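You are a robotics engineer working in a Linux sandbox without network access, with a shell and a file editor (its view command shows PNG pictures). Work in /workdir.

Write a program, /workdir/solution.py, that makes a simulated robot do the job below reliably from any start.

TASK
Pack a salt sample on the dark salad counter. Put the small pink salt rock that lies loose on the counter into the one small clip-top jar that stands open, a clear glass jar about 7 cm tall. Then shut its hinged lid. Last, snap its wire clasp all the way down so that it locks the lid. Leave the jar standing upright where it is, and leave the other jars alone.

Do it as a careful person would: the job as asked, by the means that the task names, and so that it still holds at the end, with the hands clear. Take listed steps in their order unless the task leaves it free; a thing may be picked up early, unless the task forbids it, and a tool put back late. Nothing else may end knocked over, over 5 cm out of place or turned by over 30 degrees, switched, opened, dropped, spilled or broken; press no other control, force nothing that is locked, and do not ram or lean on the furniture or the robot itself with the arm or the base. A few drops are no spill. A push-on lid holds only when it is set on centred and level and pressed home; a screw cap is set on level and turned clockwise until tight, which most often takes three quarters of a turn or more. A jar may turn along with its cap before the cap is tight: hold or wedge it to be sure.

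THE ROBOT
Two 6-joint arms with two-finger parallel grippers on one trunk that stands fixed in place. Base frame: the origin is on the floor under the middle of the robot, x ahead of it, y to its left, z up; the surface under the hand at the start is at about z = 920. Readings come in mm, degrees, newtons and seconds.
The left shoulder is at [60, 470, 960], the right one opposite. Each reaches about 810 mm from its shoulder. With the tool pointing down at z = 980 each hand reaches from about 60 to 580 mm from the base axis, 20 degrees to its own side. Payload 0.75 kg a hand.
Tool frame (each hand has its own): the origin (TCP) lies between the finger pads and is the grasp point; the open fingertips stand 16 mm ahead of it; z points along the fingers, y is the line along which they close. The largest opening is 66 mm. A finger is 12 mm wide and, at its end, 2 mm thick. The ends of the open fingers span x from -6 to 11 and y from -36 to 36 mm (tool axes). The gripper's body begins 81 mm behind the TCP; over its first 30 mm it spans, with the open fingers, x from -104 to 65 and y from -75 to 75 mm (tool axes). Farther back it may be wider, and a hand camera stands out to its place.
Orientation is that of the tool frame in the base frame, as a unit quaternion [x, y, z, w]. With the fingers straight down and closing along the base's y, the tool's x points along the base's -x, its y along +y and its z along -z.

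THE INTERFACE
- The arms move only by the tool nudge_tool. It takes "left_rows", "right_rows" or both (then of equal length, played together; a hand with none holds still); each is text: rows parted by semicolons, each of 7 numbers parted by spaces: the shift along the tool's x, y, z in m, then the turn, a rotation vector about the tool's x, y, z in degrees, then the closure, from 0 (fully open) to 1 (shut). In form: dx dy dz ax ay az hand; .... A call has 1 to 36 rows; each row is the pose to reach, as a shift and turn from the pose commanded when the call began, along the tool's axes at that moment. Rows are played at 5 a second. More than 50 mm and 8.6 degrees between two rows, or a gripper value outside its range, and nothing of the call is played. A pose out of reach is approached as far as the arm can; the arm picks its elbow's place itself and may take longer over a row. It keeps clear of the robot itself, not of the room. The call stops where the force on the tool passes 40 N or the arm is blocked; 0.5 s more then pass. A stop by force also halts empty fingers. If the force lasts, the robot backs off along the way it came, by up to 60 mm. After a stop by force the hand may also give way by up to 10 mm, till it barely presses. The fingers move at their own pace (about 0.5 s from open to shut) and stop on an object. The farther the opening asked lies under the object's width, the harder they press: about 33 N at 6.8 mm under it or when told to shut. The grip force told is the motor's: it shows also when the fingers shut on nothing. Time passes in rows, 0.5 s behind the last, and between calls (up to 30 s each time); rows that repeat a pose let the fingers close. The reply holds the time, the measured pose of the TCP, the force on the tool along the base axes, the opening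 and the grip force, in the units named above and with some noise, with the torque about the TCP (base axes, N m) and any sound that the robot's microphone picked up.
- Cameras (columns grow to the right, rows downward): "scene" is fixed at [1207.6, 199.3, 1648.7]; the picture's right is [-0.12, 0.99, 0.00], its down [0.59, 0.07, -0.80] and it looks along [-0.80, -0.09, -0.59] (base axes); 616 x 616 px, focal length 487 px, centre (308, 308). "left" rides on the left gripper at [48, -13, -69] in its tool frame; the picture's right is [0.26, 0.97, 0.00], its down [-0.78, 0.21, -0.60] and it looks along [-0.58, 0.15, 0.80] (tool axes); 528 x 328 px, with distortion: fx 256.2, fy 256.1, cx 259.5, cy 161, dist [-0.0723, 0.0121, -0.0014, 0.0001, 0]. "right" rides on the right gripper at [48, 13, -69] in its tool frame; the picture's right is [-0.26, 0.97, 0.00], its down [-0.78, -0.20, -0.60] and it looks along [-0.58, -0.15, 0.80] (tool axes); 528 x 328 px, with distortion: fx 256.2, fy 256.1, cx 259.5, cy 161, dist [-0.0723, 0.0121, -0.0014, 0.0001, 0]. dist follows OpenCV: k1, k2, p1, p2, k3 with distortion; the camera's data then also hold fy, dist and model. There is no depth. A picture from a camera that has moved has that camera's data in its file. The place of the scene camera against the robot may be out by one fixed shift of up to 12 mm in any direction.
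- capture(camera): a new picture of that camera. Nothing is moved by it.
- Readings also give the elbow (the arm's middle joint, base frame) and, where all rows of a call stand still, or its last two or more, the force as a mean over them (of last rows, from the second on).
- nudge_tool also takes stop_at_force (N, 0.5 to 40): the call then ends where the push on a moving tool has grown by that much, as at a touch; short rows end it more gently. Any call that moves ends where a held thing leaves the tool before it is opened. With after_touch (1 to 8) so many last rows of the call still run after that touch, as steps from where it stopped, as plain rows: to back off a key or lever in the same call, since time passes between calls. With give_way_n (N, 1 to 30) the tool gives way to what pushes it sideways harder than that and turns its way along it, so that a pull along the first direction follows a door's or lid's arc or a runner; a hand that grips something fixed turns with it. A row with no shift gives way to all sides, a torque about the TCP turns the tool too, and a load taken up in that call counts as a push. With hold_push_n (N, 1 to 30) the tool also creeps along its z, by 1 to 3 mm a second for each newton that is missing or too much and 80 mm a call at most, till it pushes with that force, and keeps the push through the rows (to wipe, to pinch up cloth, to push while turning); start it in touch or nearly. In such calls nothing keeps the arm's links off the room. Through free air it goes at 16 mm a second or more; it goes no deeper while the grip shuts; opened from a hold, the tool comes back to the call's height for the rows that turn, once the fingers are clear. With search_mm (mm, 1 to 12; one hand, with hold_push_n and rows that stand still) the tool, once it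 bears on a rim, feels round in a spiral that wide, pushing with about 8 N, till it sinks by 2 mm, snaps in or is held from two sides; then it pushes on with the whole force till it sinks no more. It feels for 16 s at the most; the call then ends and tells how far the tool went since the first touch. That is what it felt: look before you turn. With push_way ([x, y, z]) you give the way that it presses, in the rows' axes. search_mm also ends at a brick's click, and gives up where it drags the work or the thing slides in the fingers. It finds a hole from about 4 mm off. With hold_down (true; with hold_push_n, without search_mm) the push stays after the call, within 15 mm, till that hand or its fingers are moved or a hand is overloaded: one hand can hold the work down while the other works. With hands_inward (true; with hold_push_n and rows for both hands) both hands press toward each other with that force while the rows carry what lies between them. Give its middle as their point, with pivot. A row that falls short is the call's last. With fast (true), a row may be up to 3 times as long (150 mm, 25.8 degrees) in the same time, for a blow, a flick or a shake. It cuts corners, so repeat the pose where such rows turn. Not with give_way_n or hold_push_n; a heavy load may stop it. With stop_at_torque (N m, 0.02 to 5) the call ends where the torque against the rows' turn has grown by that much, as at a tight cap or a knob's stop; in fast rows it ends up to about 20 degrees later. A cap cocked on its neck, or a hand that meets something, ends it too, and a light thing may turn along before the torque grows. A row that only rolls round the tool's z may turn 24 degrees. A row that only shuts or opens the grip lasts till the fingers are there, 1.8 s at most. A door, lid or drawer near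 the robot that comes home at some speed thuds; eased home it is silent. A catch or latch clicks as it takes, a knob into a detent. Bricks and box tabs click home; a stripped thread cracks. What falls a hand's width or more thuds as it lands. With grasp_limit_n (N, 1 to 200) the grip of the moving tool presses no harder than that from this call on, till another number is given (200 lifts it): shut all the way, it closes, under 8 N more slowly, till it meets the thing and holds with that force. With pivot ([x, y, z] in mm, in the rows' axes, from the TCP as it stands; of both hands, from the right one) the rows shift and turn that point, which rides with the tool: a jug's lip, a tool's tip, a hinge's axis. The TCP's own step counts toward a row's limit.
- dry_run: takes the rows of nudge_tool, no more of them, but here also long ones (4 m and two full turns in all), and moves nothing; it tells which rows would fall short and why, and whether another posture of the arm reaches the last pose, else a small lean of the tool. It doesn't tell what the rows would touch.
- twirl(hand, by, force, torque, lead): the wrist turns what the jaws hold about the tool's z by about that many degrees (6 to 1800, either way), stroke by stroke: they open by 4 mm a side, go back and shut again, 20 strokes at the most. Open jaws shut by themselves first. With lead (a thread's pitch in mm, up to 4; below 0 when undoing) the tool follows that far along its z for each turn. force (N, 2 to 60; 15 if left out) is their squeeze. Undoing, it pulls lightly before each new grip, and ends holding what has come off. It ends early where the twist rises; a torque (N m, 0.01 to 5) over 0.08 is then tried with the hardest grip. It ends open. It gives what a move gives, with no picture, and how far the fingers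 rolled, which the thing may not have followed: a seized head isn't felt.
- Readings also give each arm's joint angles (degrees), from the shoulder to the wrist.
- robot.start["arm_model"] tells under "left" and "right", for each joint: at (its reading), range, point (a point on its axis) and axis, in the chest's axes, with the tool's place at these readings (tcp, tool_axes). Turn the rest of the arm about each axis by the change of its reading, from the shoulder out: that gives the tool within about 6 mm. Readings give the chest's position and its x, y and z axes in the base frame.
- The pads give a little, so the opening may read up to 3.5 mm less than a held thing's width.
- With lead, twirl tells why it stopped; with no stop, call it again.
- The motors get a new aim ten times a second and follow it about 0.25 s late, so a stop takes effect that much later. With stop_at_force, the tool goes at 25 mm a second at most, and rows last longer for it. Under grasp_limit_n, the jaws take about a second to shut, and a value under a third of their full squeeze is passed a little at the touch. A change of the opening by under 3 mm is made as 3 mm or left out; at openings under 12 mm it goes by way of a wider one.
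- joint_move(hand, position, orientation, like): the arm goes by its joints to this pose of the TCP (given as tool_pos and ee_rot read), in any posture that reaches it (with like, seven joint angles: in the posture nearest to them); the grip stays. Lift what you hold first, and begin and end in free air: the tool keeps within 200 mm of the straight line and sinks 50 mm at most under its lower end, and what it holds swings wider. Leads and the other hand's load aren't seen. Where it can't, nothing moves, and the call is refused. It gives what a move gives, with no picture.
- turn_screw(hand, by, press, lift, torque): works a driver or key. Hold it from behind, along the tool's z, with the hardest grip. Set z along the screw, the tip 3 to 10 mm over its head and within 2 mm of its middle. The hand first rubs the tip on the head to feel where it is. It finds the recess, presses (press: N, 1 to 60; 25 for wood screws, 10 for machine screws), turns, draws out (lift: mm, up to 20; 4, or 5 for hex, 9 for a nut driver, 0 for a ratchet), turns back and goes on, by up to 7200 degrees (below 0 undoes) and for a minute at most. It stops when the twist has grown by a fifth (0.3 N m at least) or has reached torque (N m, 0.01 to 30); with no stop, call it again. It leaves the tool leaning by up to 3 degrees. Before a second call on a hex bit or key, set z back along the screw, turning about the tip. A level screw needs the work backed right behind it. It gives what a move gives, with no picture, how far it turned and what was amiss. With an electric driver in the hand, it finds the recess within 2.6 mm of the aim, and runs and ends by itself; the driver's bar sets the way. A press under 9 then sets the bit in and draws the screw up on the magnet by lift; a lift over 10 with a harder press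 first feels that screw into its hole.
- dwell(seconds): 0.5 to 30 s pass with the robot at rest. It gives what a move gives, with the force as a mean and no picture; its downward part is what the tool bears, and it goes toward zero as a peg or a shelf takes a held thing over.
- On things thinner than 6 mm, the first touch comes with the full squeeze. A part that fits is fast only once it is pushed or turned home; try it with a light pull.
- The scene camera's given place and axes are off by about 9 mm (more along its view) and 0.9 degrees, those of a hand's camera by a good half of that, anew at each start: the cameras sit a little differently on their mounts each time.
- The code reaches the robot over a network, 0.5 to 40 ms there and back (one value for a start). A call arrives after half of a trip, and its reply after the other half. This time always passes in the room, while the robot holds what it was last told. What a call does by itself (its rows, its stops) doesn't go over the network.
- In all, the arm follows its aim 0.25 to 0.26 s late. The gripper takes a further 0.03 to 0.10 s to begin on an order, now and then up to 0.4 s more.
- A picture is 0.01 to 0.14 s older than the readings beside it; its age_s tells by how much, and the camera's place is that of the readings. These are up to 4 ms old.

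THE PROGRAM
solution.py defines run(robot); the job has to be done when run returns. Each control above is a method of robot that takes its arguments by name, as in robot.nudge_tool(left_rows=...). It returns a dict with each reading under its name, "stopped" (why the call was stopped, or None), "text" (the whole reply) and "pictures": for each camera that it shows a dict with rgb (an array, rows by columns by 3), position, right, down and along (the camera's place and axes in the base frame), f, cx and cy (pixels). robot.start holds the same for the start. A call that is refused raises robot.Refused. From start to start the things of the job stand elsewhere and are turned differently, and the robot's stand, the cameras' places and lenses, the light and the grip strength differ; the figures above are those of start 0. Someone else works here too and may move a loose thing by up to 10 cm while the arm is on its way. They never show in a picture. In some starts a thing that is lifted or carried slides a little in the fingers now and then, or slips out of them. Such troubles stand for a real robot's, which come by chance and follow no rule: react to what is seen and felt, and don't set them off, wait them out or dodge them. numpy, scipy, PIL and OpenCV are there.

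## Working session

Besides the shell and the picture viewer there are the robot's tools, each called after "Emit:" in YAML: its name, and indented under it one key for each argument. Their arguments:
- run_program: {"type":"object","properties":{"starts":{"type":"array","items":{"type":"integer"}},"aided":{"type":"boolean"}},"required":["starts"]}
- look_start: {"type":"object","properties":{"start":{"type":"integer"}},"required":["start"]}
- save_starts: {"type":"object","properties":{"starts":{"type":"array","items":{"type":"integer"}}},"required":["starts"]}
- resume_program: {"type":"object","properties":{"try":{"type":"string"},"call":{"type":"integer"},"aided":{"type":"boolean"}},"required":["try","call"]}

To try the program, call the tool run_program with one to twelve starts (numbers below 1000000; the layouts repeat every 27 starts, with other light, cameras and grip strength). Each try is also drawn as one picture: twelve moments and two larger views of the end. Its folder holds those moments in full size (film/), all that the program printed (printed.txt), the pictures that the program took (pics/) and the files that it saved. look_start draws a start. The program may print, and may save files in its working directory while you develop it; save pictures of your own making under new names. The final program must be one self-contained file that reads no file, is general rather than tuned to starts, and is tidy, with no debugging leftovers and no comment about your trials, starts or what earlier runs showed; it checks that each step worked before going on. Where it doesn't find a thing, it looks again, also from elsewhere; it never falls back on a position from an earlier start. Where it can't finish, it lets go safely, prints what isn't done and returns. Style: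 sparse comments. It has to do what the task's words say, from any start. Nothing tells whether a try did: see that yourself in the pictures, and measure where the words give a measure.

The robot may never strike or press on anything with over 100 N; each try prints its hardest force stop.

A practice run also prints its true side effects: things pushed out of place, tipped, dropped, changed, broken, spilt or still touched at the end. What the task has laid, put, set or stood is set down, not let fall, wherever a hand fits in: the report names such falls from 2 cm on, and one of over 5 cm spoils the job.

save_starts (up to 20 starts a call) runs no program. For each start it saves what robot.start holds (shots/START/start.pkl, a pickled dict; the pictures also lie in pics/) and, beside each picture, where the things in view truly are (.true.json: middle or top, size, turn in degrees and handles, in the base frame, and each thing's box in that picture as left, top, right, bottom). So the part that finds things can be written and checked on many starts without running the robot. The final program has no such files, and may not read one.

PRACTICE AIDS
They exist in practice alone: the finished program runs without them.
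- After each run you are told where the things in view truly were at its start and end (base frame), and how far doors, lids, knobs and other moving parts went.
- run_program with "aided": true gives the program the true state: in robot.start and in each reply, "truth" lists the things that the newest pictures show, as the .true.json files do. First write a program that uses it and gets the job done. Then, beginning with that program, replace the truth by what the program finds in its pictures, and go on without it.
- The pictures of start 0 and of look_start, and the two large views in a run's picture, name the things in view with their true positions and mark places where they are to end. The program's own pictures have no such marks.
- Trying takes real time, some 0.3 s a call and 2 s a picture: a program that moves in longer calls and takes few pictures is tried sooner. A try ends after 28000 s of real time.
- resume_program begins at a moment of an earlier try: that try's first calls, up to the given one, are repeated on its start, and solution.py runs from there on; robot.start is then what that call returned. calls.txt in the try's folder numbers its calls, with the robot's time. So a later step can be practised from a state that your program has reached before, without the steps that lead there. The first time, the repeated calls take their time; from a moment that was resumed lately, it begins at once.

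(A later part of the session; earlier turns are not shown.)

```bash
cd /workdir && ls && wc -l dev/src/*.py && cat dev/build.sh
```

```text
dev
pics
runs
shots
solution.py
start0
  110 dev/src/1_geometry.py
  337 dev/src/2_vision.py
  119 dev/src/3_belief.py
  242 dev/src/4_arm.py
  309 dev/src/5_cell.py
  495 dev/src/6_job.py
 1612 total
cd /workdir
if [ "$1" = debug ]; then cat dev/src/*.py dev/debug.py > solution.py; elif [ "$1" = faults ]; then cat dev/src/*.py dev/debug.py dev/faults.py > solution.py; else cat dev/src/*.py | grep -v '#DBG' > solution.py; fi
python -c "import ast;ast.parse(open('/workdir/solution.py').read())"
```

```bash
cd /workdir && cat dev/src/6_job.py
```

```text
GRASP_DEPTH = 3.5
ROCK_PLAIN, ROCK_FAINT = .42, .25
HIGHEST_RELEASE = 66.
CLASP_RAISED, CLASP_SQUEEZABLE, CLASP_CATCHABLE = 15., 34., 58.
SQUEEZES = [(11, 70), (16, 72), (20, 68)]


def leanings(arm, place, leans, sides, roll_step=30):
    """Tool axes that lean away from the arm's shoulder or to the side of that, with their leans."""
    outward = heading(place - arm.shoulder)
    for lean, side, roll in product(leans, sides, range(-180, 180, roll_step)):
        if lean or not side:
            yield lean, pointing(outward + side, lean, side + roll)


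class Job(Cell):
    """The three steps of the task."""

    def __init__(self, robot):
        super().__init__(robot)
        self.to_do = ['the salt rock is not in the jar', 'the lid is not shut', 'the clasp is not locked',
                      'the hands are not clear']
        self.taken_from = None
        self.squeezes = 0
        self.draw_allowance = 0

    def persist(self, step, tries):
        """Repeat a step until it reports that it is done."""
        for _ in range(tries):
            try:
                if step():
                    return
            except (Setback, self.robot.Refused) as setback:
                print(f'trying again: {setback}')
                self.back_off()
        raise Failure('it did not work in repeated tries')

    def plan_grasp(self, arm, place):
        def finish(pose):
            fingers = np.vstack([at(backed(pose, back), finger_points(56)) for back in (0, 25, 50)])
            clear = self.room(fingers + 10 * UP)
            if fingers[:, 2].min() - self.belief.foot[2] > 3 and clear > 3:
                return max(10 - clear, 0) / 2, pose

        options = []
        for lean, axes in leanings(arm, place, (0, 8, 16, 24, 30, 36, 40, 44, 48, 52, 56, 60, 64), range(-60, 61, 12), 12):
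            if abs(axes[2, 1]) < .15:
                pose = place + axes[:, 2] * GRASP_DEPTH, axes
                options.append((lean / 15 + 8 * abs(axes[2, 1]), arm, [backed(pose, 50), pose], partial(finish, pose)))
        return self.choose(options)

    def plan_release(self, arm, width):
        """The pose at which the fingers hold the rock deepest in the jar's mouth and can still open."""
        fingers = finger_points(width + 5.5)

        def finish(axes):
            near = np.vstack([fingers[fingers[:, 2] > -40], HELD_ROCK]) @ axes.T
            entries = grid(np.arange(-6, 7, 2), np.arange(-6, 7, 2), [JAR_HEIGHT])
            tips = entries[:, None] + np.arange(-21, 24, 1.5)[:, None] * axes[:, 2]
            free = np.logical_and.accumulate(wall_distance(tips[:, :, None] + near).min(2) > .7, 1).sum(1)
            entry = np.argmax(free - norm(entries[:, :2]) / 20)
            pose = tips[entry, max(free[entry] - 1, 0)], axes
            hand = np.vstack([at(backed(pose, back), fingers) for back in (0, 25, 50)])
            if pose[0][2] < HIGHEST_RELEASE and lid_distance(hand, self.lid).min() > 6:
                return max(pose[0][2] - 59, 0) / 2, pose

        options = []
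        for lean, axes in leanings(arm, self.belief.foot, (0, 8, 16, 22, 28, 34, 40, 45), (0, -35, 35)):
            mouth = self.belief.foot + UP * JAR_HEIGHT, axes
            options.append((lean / 10 + 5 * abs(axes[2, 1]), arm, [backed(mouth, 40), backed(mouth, -15)],
                            partial(finish, rz(-self.belief.yaw) @ axes)))
        return self.choose(options)

    def choose_rock_arm(self):
        """The arm to pick the rock with, preferably one that also reaches into the jar."""
        costs = [self.plan_grasp(arm, self.belief.rock)[0] + min(self.plan_release(arm, 27)[0], 9) for arm in self.arms]
        if min(costs) == np.inf:
            raise Failure('neither hand can take the salt rock where it lies')
        return self.arms[int(np.argmin(costs))]

    def pick(self):
        arm = self.choose_rock_arm()
        if arm is not self.arm or len(arm.sightings) < 3:
            self.look_at_jar(arm)
            if not self.look_at_rock(arm):
                raise Setback('the rock is no longer there')
        axes = None
        for _ in range(4):
            expected = self.belief.rock
            if axes is None:
                plan = self.plan_grasp(arm, expected)[2]
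                if plan is None:
                    raise Setback('this hand cannot take the rock there')
                axes = plan[1]
            self.travel(arm, backed((expected, axes), 50 - GRASP_DEPTH))
            if not self.sight_rock(arm, arm.view()):
                raise Setback('the rock is not under the hand')
            moved = norm(self.belief.rock - expected)
            if moved < 8:
                break
            if moved > 15:
                axes = None
        pose = backed((self.belief.rock, axes), -GRASP_DEPTH)
        arm.grip(56, rest=0)
        arm.settle(pose, 1.5)
        arm.grip(22, rest=1, rows=5)
        if not self.still_holding(arm):
            raise Setback('the fingers missed the rock')
        arm.holding, self.taken_from = True, pose
        arm.glide(backed(pose, 50))

    @staticmethod
    def release(arm, pose):
        """Open in the jar's mouth and close again, a little higher each time that the rock is still there."""
        held = arm.width
        for back in (0, 4, 8, 14):
            if back:
                arm.glide(backed(pose, back), 4.)
            arm.grip(held + 6.5 + back / 2, rest=3)
            arm.grip(held - 8, rest=3)
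            if arm.width < held - 6:
                arm.holding = False
                break
        arm.glide(backed(pose, 55))

    def set_down(self, arm, pose):
        self.travel(arm, backed(pose, 50))
        arm.glide(raised(pose, -1), 6.)
        arm.grip(54, rows=4)
        arm.holding, self.taken_from = False, None
        arm.glide(backed(pose, 50))

    def is_free(self, spot, reach):
        """Whether some view has shown bare counter around this spot and on the way there from the rock."""
        start, spot = self.belief.rock - ROCK_RADIUS * UP, spot - ROCK_RADIUS * UP
        way = np.linspace(spot, start, 40)
        patch = spot + grid(*[np.linspace(-reach, reach, 11)] * 2, [0])
        way, patch = (points[norm(points - start) > 45] for points in (way, patch))
        return any((~view.is_bare(patch)).sum() < 4 and (~view.is_bare(way)).sum() < 4 for view in self.views)

    def hand_on(self, arm):
        """Set the rock down on the bare counter where the other hand can take it."""
        other, rock = self.arms[arm is self.arms[0]], self.belief.rock
        spots = rock + grid(np.arange(-300, 61, 30), np.arange(-510, 511, 30), [0])
        costs = np.maximum(norm(spots - arm.shoulder) - 20, norm(spots - other.shoulder)) + norm(spots - rock) / 3
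        found = []
        for spot in spots[np.argsort(costs)[:150]]:
            if self.room(spot[None] + 60 * UP) > 50 and self.is_free(spot, 30):
                cost = self.plan_grasp(other, spot)[0]
                if cost < np.inf:
                    own, _, pose = self.plan_grasp(arm, spot)
                    cost += own + norm(spot - rock) / 100 + sum(not self.is_free(spot, reach) for reach in (55, 80))
                    found += [(cost, spot, pose)] * (pose is not None)
            if len(found) == 16:
                break
        if not found:
            raise Failure('no place on the counter is within the reach of both hands')
        _, self.free_spots['rock'], pose = min(found, key=lambda entry: entry[0])
        self.set_down(arm, pose)

    def put_in(self, arm):
        for _ in range(4):
            plan = self.plan_release(arm, arm.width)[2]
            if plan is None:
                return False
            expected = self.belief.foot
            self.travel(arm, backed(self.from_jar(plan), 55))
            if not self.still_holding(arm):
                raise Setback('the rock slipped from the fingers')
            if not self.confirm_jar(arm):
                self.check_jar(arm)
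                self.travel(arm, backed(self.from_jar(plan), 55))
            if norm(self.belief.foot - expected) < 6:
                pose = self.from_jar(plan)
                arm.settle(pose)
                self.release(arm, pose)
                return True
        raise Setback('the jar keeps turning up elsewhere')

    def rock_in_jar(self, looks):
        """How clearly the rock shows inside the jar, from as steep a view as the arm gets."""
        clearest, earlier = 0, []
        while len(earlier) < looks and clearest < ROCK_PLAIN:
            self.check_jar(self.nearest_arm(self.belief.foot) if earlier else self.arm,
                           lambda sight: 25 * (1 + sight[2]), earlier)
            clearest = max(clearest, self.fit.rock_contrast())
            earlier.append(self.fit.view.axes)
        return clearest

    def pack_rock(self):
        if not any(arm.holding for arm in self.arms):
            if self.taken_from and self.rock_in_jar(1) > ROCK_PLAIN:
                return True
            if not self.find_rock():
                if self.rock_in_jar(3) > ROCK_FAINT:
                    return True
                raise Failure('the salt rock was not found')
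            self.pick()
        arm = next(arm for arm in self.arms if arm.holding)
        self.use(arm)
        if not self.put_in(arm):
            self.hand_on(arm)
            return False
        return not arm.holding and self.rock_in_jar(2) > ROCK_PLAIN

    def plan_lid(self):
        """Shut fingers carry the lid over by its top edge, drawing back across it as it turns."""
        angles = np.r_[np.arange(self.lid, 14, -6), 12]
        fingers = finger_points(0)

        def edge(angle, axes, depth):
            depth = np.interp(angle, [40, 65, 125], [0, min(depth, 9), depth])
            return on_lid(angle, np.interp(angle, [40, 60], [58, 67]), 8) + axes[:, 2] * depth, axes

        def beside(angle, axes, depth, gap=None):
            slope = heading([-axes[0, 2], -axes[2, 2]])
            way = ry(-min(angle, slope))[:, 2]
            tips = edge(angle, axes, depth)[0] + np.arange(36, -10, -.7)[:, None] * way
            free = lid_distance(tips[:, None] + fingers @ axes.T, angle).min(1) > (gap or .7)
            drag = 0 if gap else np.interp(angle - slope, [50, 80], [0, 3])
            return tips[max(np.logical_and.accumulate(free).sum() - 1, 0)] - way * drag, axes

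        def finish(axes, depth):
            behind = beside(self.lid, axes, 1.5 * depth, 5.5)
            poses = [raised(backed(behind, 20), 20), behind] + [beside(angle, axes, depth) for angle in angles]
            if all(wall_distance(at(pose, fingers)).min() > 4 for pose in poses):
                return 0, [self.from_jar(pose) for pose in poses]

        options = []
        for arm, depth in product(self.arms, (18, 9)):
            for lean, axes in leanings(arm, self.belief.foot, (0, 10, 20, 28, 35, 42, 49, 56, 62), range(-150, 181, 30)):
                axes = rz(-self.belief.yaw) @ axes
                blunt = np.degrees(np.arcsin(-axes[0, 2])) + 27 * abs(axes[0, 1]) + 15 * abs(axes[0, 0]) - 4 * axes[0, 0]
                cost = max(blunt - 10, 0) ** 2 / 300 + (lean / 30) ** 2 + 3 * axes[1, 2] ** 2 + 2 * (arm is not self.arm)
                poses = [edge(self.lid, axes, 1.5 * depth), edge(80, axes, depth), edge(45, axes, depth), edge(12, axes, depth)]
                options.append((cost + 2 * (depth < 18), arm, [self.from_jar(raised(p, 8)) for p in poses],
                                partial(self.reachable, arm, partial(finish, axes, depth))))
        return self.choose(options)

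    @staticmethod
    def reachable(arm, finish):
        result = finish()
        if result and all(strain(arm.inverse(*pose)) < np.inf for pose in result[1]):
            return result

    def from_the_side(self, sight):
        """The cost of a line of sight for judging the clasp's angle."""
        local = sight @ rz(self.belief.yaw)
        return 8 * max(.6 - abs(local[1]), 0) + 8 * max(local[0] + .05, 0)

    def shut_lid(self):
        _, arm, poses = self.plan_lid()
        if arm is None:
            raise Failure('neither hand reaches behind the lid')
        if not self.ready(arm):
            return self.lid == 0
        arm.grip(0, rest=0)
        self.travel(arm, poses[0])
        arm.settle(poses[1], 2.5)
        arm.glide(poses[2], 5.)
        arm.follow(arm.solve(poses[3:]))
        self.lid = 0
        arm.follow([arm.goal + arm.offsets - [0, lift, 0, 0, 0, 0] for lift in (1, 2, 3.5)])
        self.check_jar(arm, self.from_the_side)
        return self.lid == 0

    def plan_stroke(self):
        """Pinch the clasp by its sides and swing it up about its pivot as far as the arm can follow."""
        clasp = self.clasp

        def finish(poses, swing):
            hand = np.vstack([at(pose, finger_points(width)) for pose in poses for width in (CLASP_WIDTH, 44)])
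            gap = min(wall_distance(hand).min(), lid_distance(hand, 0).min())
            if gap > 2:
                return max(5 - gap, 0) / 2, ([self.from_jar(pose) for pose in poses], swing)

        options = []
        for arm, lean, skew, roll in product(self.arms, range(-35, 66, 5), (0, -8, 8, -15, 15), (0, 180)):
            first = ry(clasp) @ rz(skew) @ ry(-clasp) @ pointing(180, lean, roll)
            along = np.interp(lean, [-10, 10, 40], [26, 24, 20])
            poses = []
            for swing in np.linspace(0, clasp - CLASP_RAISED, int(max(clasp - CLASP_RAISED, 0) / 6) + 2):
                axes = ry(-swing) @ first
                poses.append((on_clasp(clasp - swing, along, 3) + axes[:, 2] * (8 + abs(skew) / 6), axes))
                if lean - swing < -55 or strain(arm.inverse(*self.from_jar(poses[-1]))) == np.inf:
                    break
                if swing > 11:
                    whole = [backed(poses[0], 16), *poses, backed(poses[-1], 16)]
                    more = np.ceil(max(clasp - swing - CLASP_SQUEEZABLE + 6, 0) / swing)
                    cost = 1.5 * more + (clasp - swing) / 20 + (skew / 9) ** 2 + 2 * (arm is not self.arm)
                    checked = [self.from_jar(pose) for pose in whole[:1] + whole[1:-2:3] + whole[-2:]]
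                    options.append((cost, arm, checked, partial(finish, whole, swing)))
        return self.choose(options)

    def stroke(self, arm, plan):
        (entry, pinch, *_, away), swing = plan
        arm.grip(44, rest=0)
        self.approach(arm, entry)
        arm.settle(pinch)
        arm.grip(CLASP_WIDTH - 5.5, rows=5)
        if abs(arm.width - CLASP_WIDTH + .5) > 3:
            raise Setback('the fingers missed the clasp')
        (pivot, frame), (tip, axes) = self.from_jar((CLASP_PIVOT, np.eye(3))), arm.pose
        turns = [from_rotvec(-angle * frame[:, 1]) for angle in np.linspace(0, swing, int(swing / 6) + 2)[1:]]
        sink = 1 if arm.reading[2] > STRETCHED else 2.5
        arm.goal, arm.bias = arm.reading, np.zeros(6)
        arm.follow(arm.solve([(pivot + turn @ (tip - pivot) - sink * UP, turn @ axes) for turn in turns]))
        self.clasp -= swing
        arm.grip(44)
        arm.glide(away)

    def plan_draw(self):
        """One fingertip stands on the lid's front while the other closes from under the clasp and so draws it up."""
        stand = np.array([np.interp(self.clasp, [75, CLASP_OPEN], [17, 24]), 0, LID_TOP])
        lines = [on_clasp(angle, CLASP_LENGTH - 5, 4.7) - stand for angle in np.linspace(self.clasp, CLASP_SQUEEZABLE, 14)]
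        openings = np.linspace(min(norm(lines[0]) + 14, WIDE), norm(lines[-1]) + 1, len(lines))
        high = np.interp(self.clasp, [75, CLASP_OPEN], [8, 5.5]) + self.draw_allowance
        middle = np.array([48., 0, 0])

        def spanning(line, opening, hand, shift=(0, 0, 0)):
            tilt = heading([line[0], -line[2]]) + np.degrees(9 / norm(line))
            axes = pointing(180, tilt) @ hand
            corner = 4.7 * np.sign(axes[2, 0]) * axes[:, 0]
            return stand + corner + ry(tilt)[:, 0] * opening / 2 + shift, axes

        def finish(point, *poses):
            return 0, (point[0], poses[:4], poses[4:-1], poses[-1], openings)

        options = []
        for side, roll in product(range(-64, 65, 4), (-90, 90)) if self.clasp > 45 else ():
            hand = rx(side) @ rz(roll)
            way_in = (32, 0, high), (16, 0, high), (5.5, 0, high), (0, 0, high - 4)
            local = [(stand, hand), *[spanning(lines[0], openings[0], hand, shift) for shift in way_in],
                     *[spanning(line, opening, hand) for line, opening in zip(lines, openings)],
                     spanning(lines[-1], openings[-1], hand, (16, 0, 14))]
            for arm, askew in product(self.arms, (0, -7, 7, -14, 14, -21, 21)):
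                poses = [self.from_jar((middle + rz(askew) @ (tip - middle), rz(askew) @ axes)) for tip, axes in local]
                cost = self.clasp / 14 + (side / 40) ** 2 + (askew / 10) ** 2 + 2 * (arm is not self.arm)
                options.append((cost, arm, [poses[1], *poses[5::3], poses[-1]], partial(finish, *poses)))
        return self.choose(options)

    def draw_up(self, arm, plan):
        point, entry, poses, away, openings = plan
        arm.grip(openings[0], rest=0)
        self.approach(arm, entry[0])
        arm.settle(entry[1])
        arm.follow(arm.solve(between(*entry[1:3], 4.) + between(*entry[2:], 3.)), rest=0)
        arm.follow([arm.yielding(poses[0], point, -UP * force) for force in (0, 1.5, 3)])
        if arm.pose[0][2] < poses[0][0][2] - 5:
            self.draw_allowance = min(self.draw_allowance + 3, 6)
            arm.glide((arm.pose[0] + entry[0][0] - entry[-1][0], entry[0][1]), 6.)
            self.withdraw(arm)
            raise Setback('the finger came down beside the lid')
        arm.follow([arm.yielding(pose, point, -3 * UP) for pose in poses[1:]], openings[-1])
        self.clasp = CLASP_SQUEEZABLE
        arm.follow([arm.yielding(poses[-1], point, -UP * force) for force in (2, 1, 0)], openings[-1] + 5)
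        arm.glide(away, 5.)

    def plan_squeeze(self):
        """One fingertip stands on the lid while the other closes on the raised clasp."""
        contact = SQUEEZES[min(self.squeezes, len(SQUEEZES) - 1)][1]
        fingers = finger_points(WIDE - 2)

        def finish(axes, across, stand):
            for x in np.arange(stand, 20, 1.5):
                point = np.array([x, 0, LID_TOP + 4.7 * abs(axes[2, 0])])
                pose = point + across * (WIDE - 2) / 2, axes
                hand = np.vstack([at(backed(pose, back), fingers) for back in (0, 6, 12)])
                height = LID_TOP + (44 - x) * across[2] / across[0]
                overlap = (on_clasp(self.clasp, CLASP_LENGTH, 3) - point) @ np.cross(across, [0, 1, 0])
                if clasp_distance(hand, self.clasp).min() > 5 and height < 75 and overlap > 2 + self.clasp / 12:
                    return ((height - contact) / 3) ** 2 + max(x - 4, 0) / 5, (point, across, axes)

        options = []
        for arm, tilt, side, roll in product(self.arms, range(10, 37, 3), range(-64, 65, 8), (-90, 90)):
            axes, across = pointing(180, tilt) @ rx(side) @ rz(roll), ry(tilt)[:, 0]
            stand = np.clip(44 - (LID_TOP - contact) / np.tan(np.radians(tilt)), -8, 12)
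            poses = [(np.array([stand, 0, LID_TOP]) + across * half, axes) for half in (34, 14)]
            poses = [self.from_jar(pose) for pose in [backed(poses[0], 16), *poses]]
            cost = .4 * (self.clasp - CLASP_SQUEEZABLE) + (side / 30) ** 2 + 2 * (arm is not self.arm)
            options.append((cost, arm, poses, partial(finish, axes, across, stand)))
        return self.choose(options)

    def approach(self, arm, pose):
        """Come down on a pose close to the jar from a little above it."""
        q = arm.solve([pose])[0]
        self.travel(arm, arm.forward(q - [0, 4, 0, 0, 0, 0]))
        arm.follow([q - [0, lift, 0, 0, 0, 0] for lift in (3, 2, 1, .3, 0)])

    @staticmethod
    def withdraw(arm):
        arm.follow([arm.goal + arm.offsets - [0, lift, 0, 0, 0, 0] for lift in (1, 2.5, 4)])

    def squeeze(self, arm, plan):
        """Snap the raised clasp home while one finger holds the lid down."""
        press = SQUEEZES[min(self.squeezes, len(SQUEEZES) - 1)][0]
        point, axes = self.from_jar((plan[0], plan[2]))
        across = rz(self.belief.yaw) @ plan[1]
        home = (44 - plan[0][0]) / plan[1][0]

        def pose(opening):
            return point + across * max(opening / 2, home - 2 - opening / 2), axes

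        def pressing(openings, forces):
            return [arm.yielding(pose(w), point, -UP * f) for w, f in np.broadcast(openings, forces)]

        wide, borne = WIDE - 2, 5
        arm.clicked = False
        arm.grip(wide, rest=0)
        self.approach(arm, backed(pose(wide), 16))
        arm.settle(backed(pose(wide), 4))
        arm.follow(arm.solve([backed(pose(wide), 2)]) + pressing(wide, [0, 2, borne]), rest=0)
        self.squeezes += 1
        arm.play(pressing(np.linspace(wide, home + 4, 9)[1:], borne), opening=home + 4, rest=0)
        self.clasp = 3
        for _ in range(6):
            if arm.clicked or arm.width < max(home - 16, 22):
                break
            try:
                arm.play(pressing(arm.width, np.linspace(borne, press, 4)[1:]), rest=0)
                arm.play(pressing(arm.width - np.array([2, 4]), press), opening=arm.width - 8, rest=2)
                borne, press = press, min(press + 3, 22)
            except ForceStop:
                borne, press = 0, press - 2
        arm.opening, free = arm.width, min(max(arm.width, home) + 12, WIDE)
        arm.play(pressing(np.linspace(arm.width, free, 4), borne * np.array([1, .8, .5, .2])), opening=free)
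        arm.glide(backed(pose(free), 16), 5.)

    def choose_clasp_move(self):
        """The most promising way to bring the clasp on from where it is, as (move, arm, plan)."""
        choices = []
        if self.clasp < CLASP_CATCHABLE:
            cost, arm, plan = self.plan_squeeze()
            choices.append((cost - 3, self.squeeze, arm, plan))
        if self.clasp > CLASP_SQUEEZABLE or not choices[0][2]:
            for move, planner in ((self.stroke, self.plan_stroke), (self.draw_up, self.plan_draw)):
                cost, arm, plan = planner()
                choices.append((cost, move, arm, plan))
        cost, *choice = min(choices, key=lambda entry: entry[0])
        if cost == np.inf:
            raise Setback('neither hand can work the clasp where the jar stands')
        return choice

    def lock_clasp(self):
        """Done once the clasp is seen home after a click, or after every squeeze has left it there."""
        if self.lid:
            self.shut_lid()
            return False
        try:
            move, arm, plan = self.choose_clasp_move()
            if not self.ready(arm, self.from_the_side):
                return False
            move(arm, plan)
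            self.withdraw(arm)
        except Setback as setback:
            print(f'trying again: {setback}')
            self.back_off()
        clicked = self.arm.clicked
        self.check_jar(self.arm, self.from_the_side)
        return self.lid == 0 and (self.clasp < 4 if clicked else self.clasp < 1.5 and self.squeezes >= len(SQUEEZES))

    def work(self):
        for arm in self.arms:
            arm.take_over()
        self.persist(lambda: self.find_jar() or True, 3)
        self.persist(self.pack_rock, 10)
        self.to_do.pop(0)
        self.free_spots.pop('rock', None)
        self.persist(self.shut_lid, 6)
        self.to_do.pop(0)
        self.persist(self.lock_clasp, 16)
        self.to_do.pop(0)
        self.persist(lambda: self.park(self.arm) or True, 3)

    def give_up(self):
        """Put a held rock back where it lay and get the hand clear."""
        arm = self.arm
        self.back_off()
        try:
            if arm and arm.holding:
                self.set_down(arm, self.taken_from)
            if arm:
                self.park(arm)
            self.to_do.pop()
        except (Setback, self.robot.Refused) as setback:
            print(f'while letting go: {setback}')


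def run(robot):
    job = Job(robot)
    try:
        job.work()
    except Failure as failure:
        job.give_up()
        print(f'Not finished, {failure}: ' + ', '.join(job.to_do) + '.')
```

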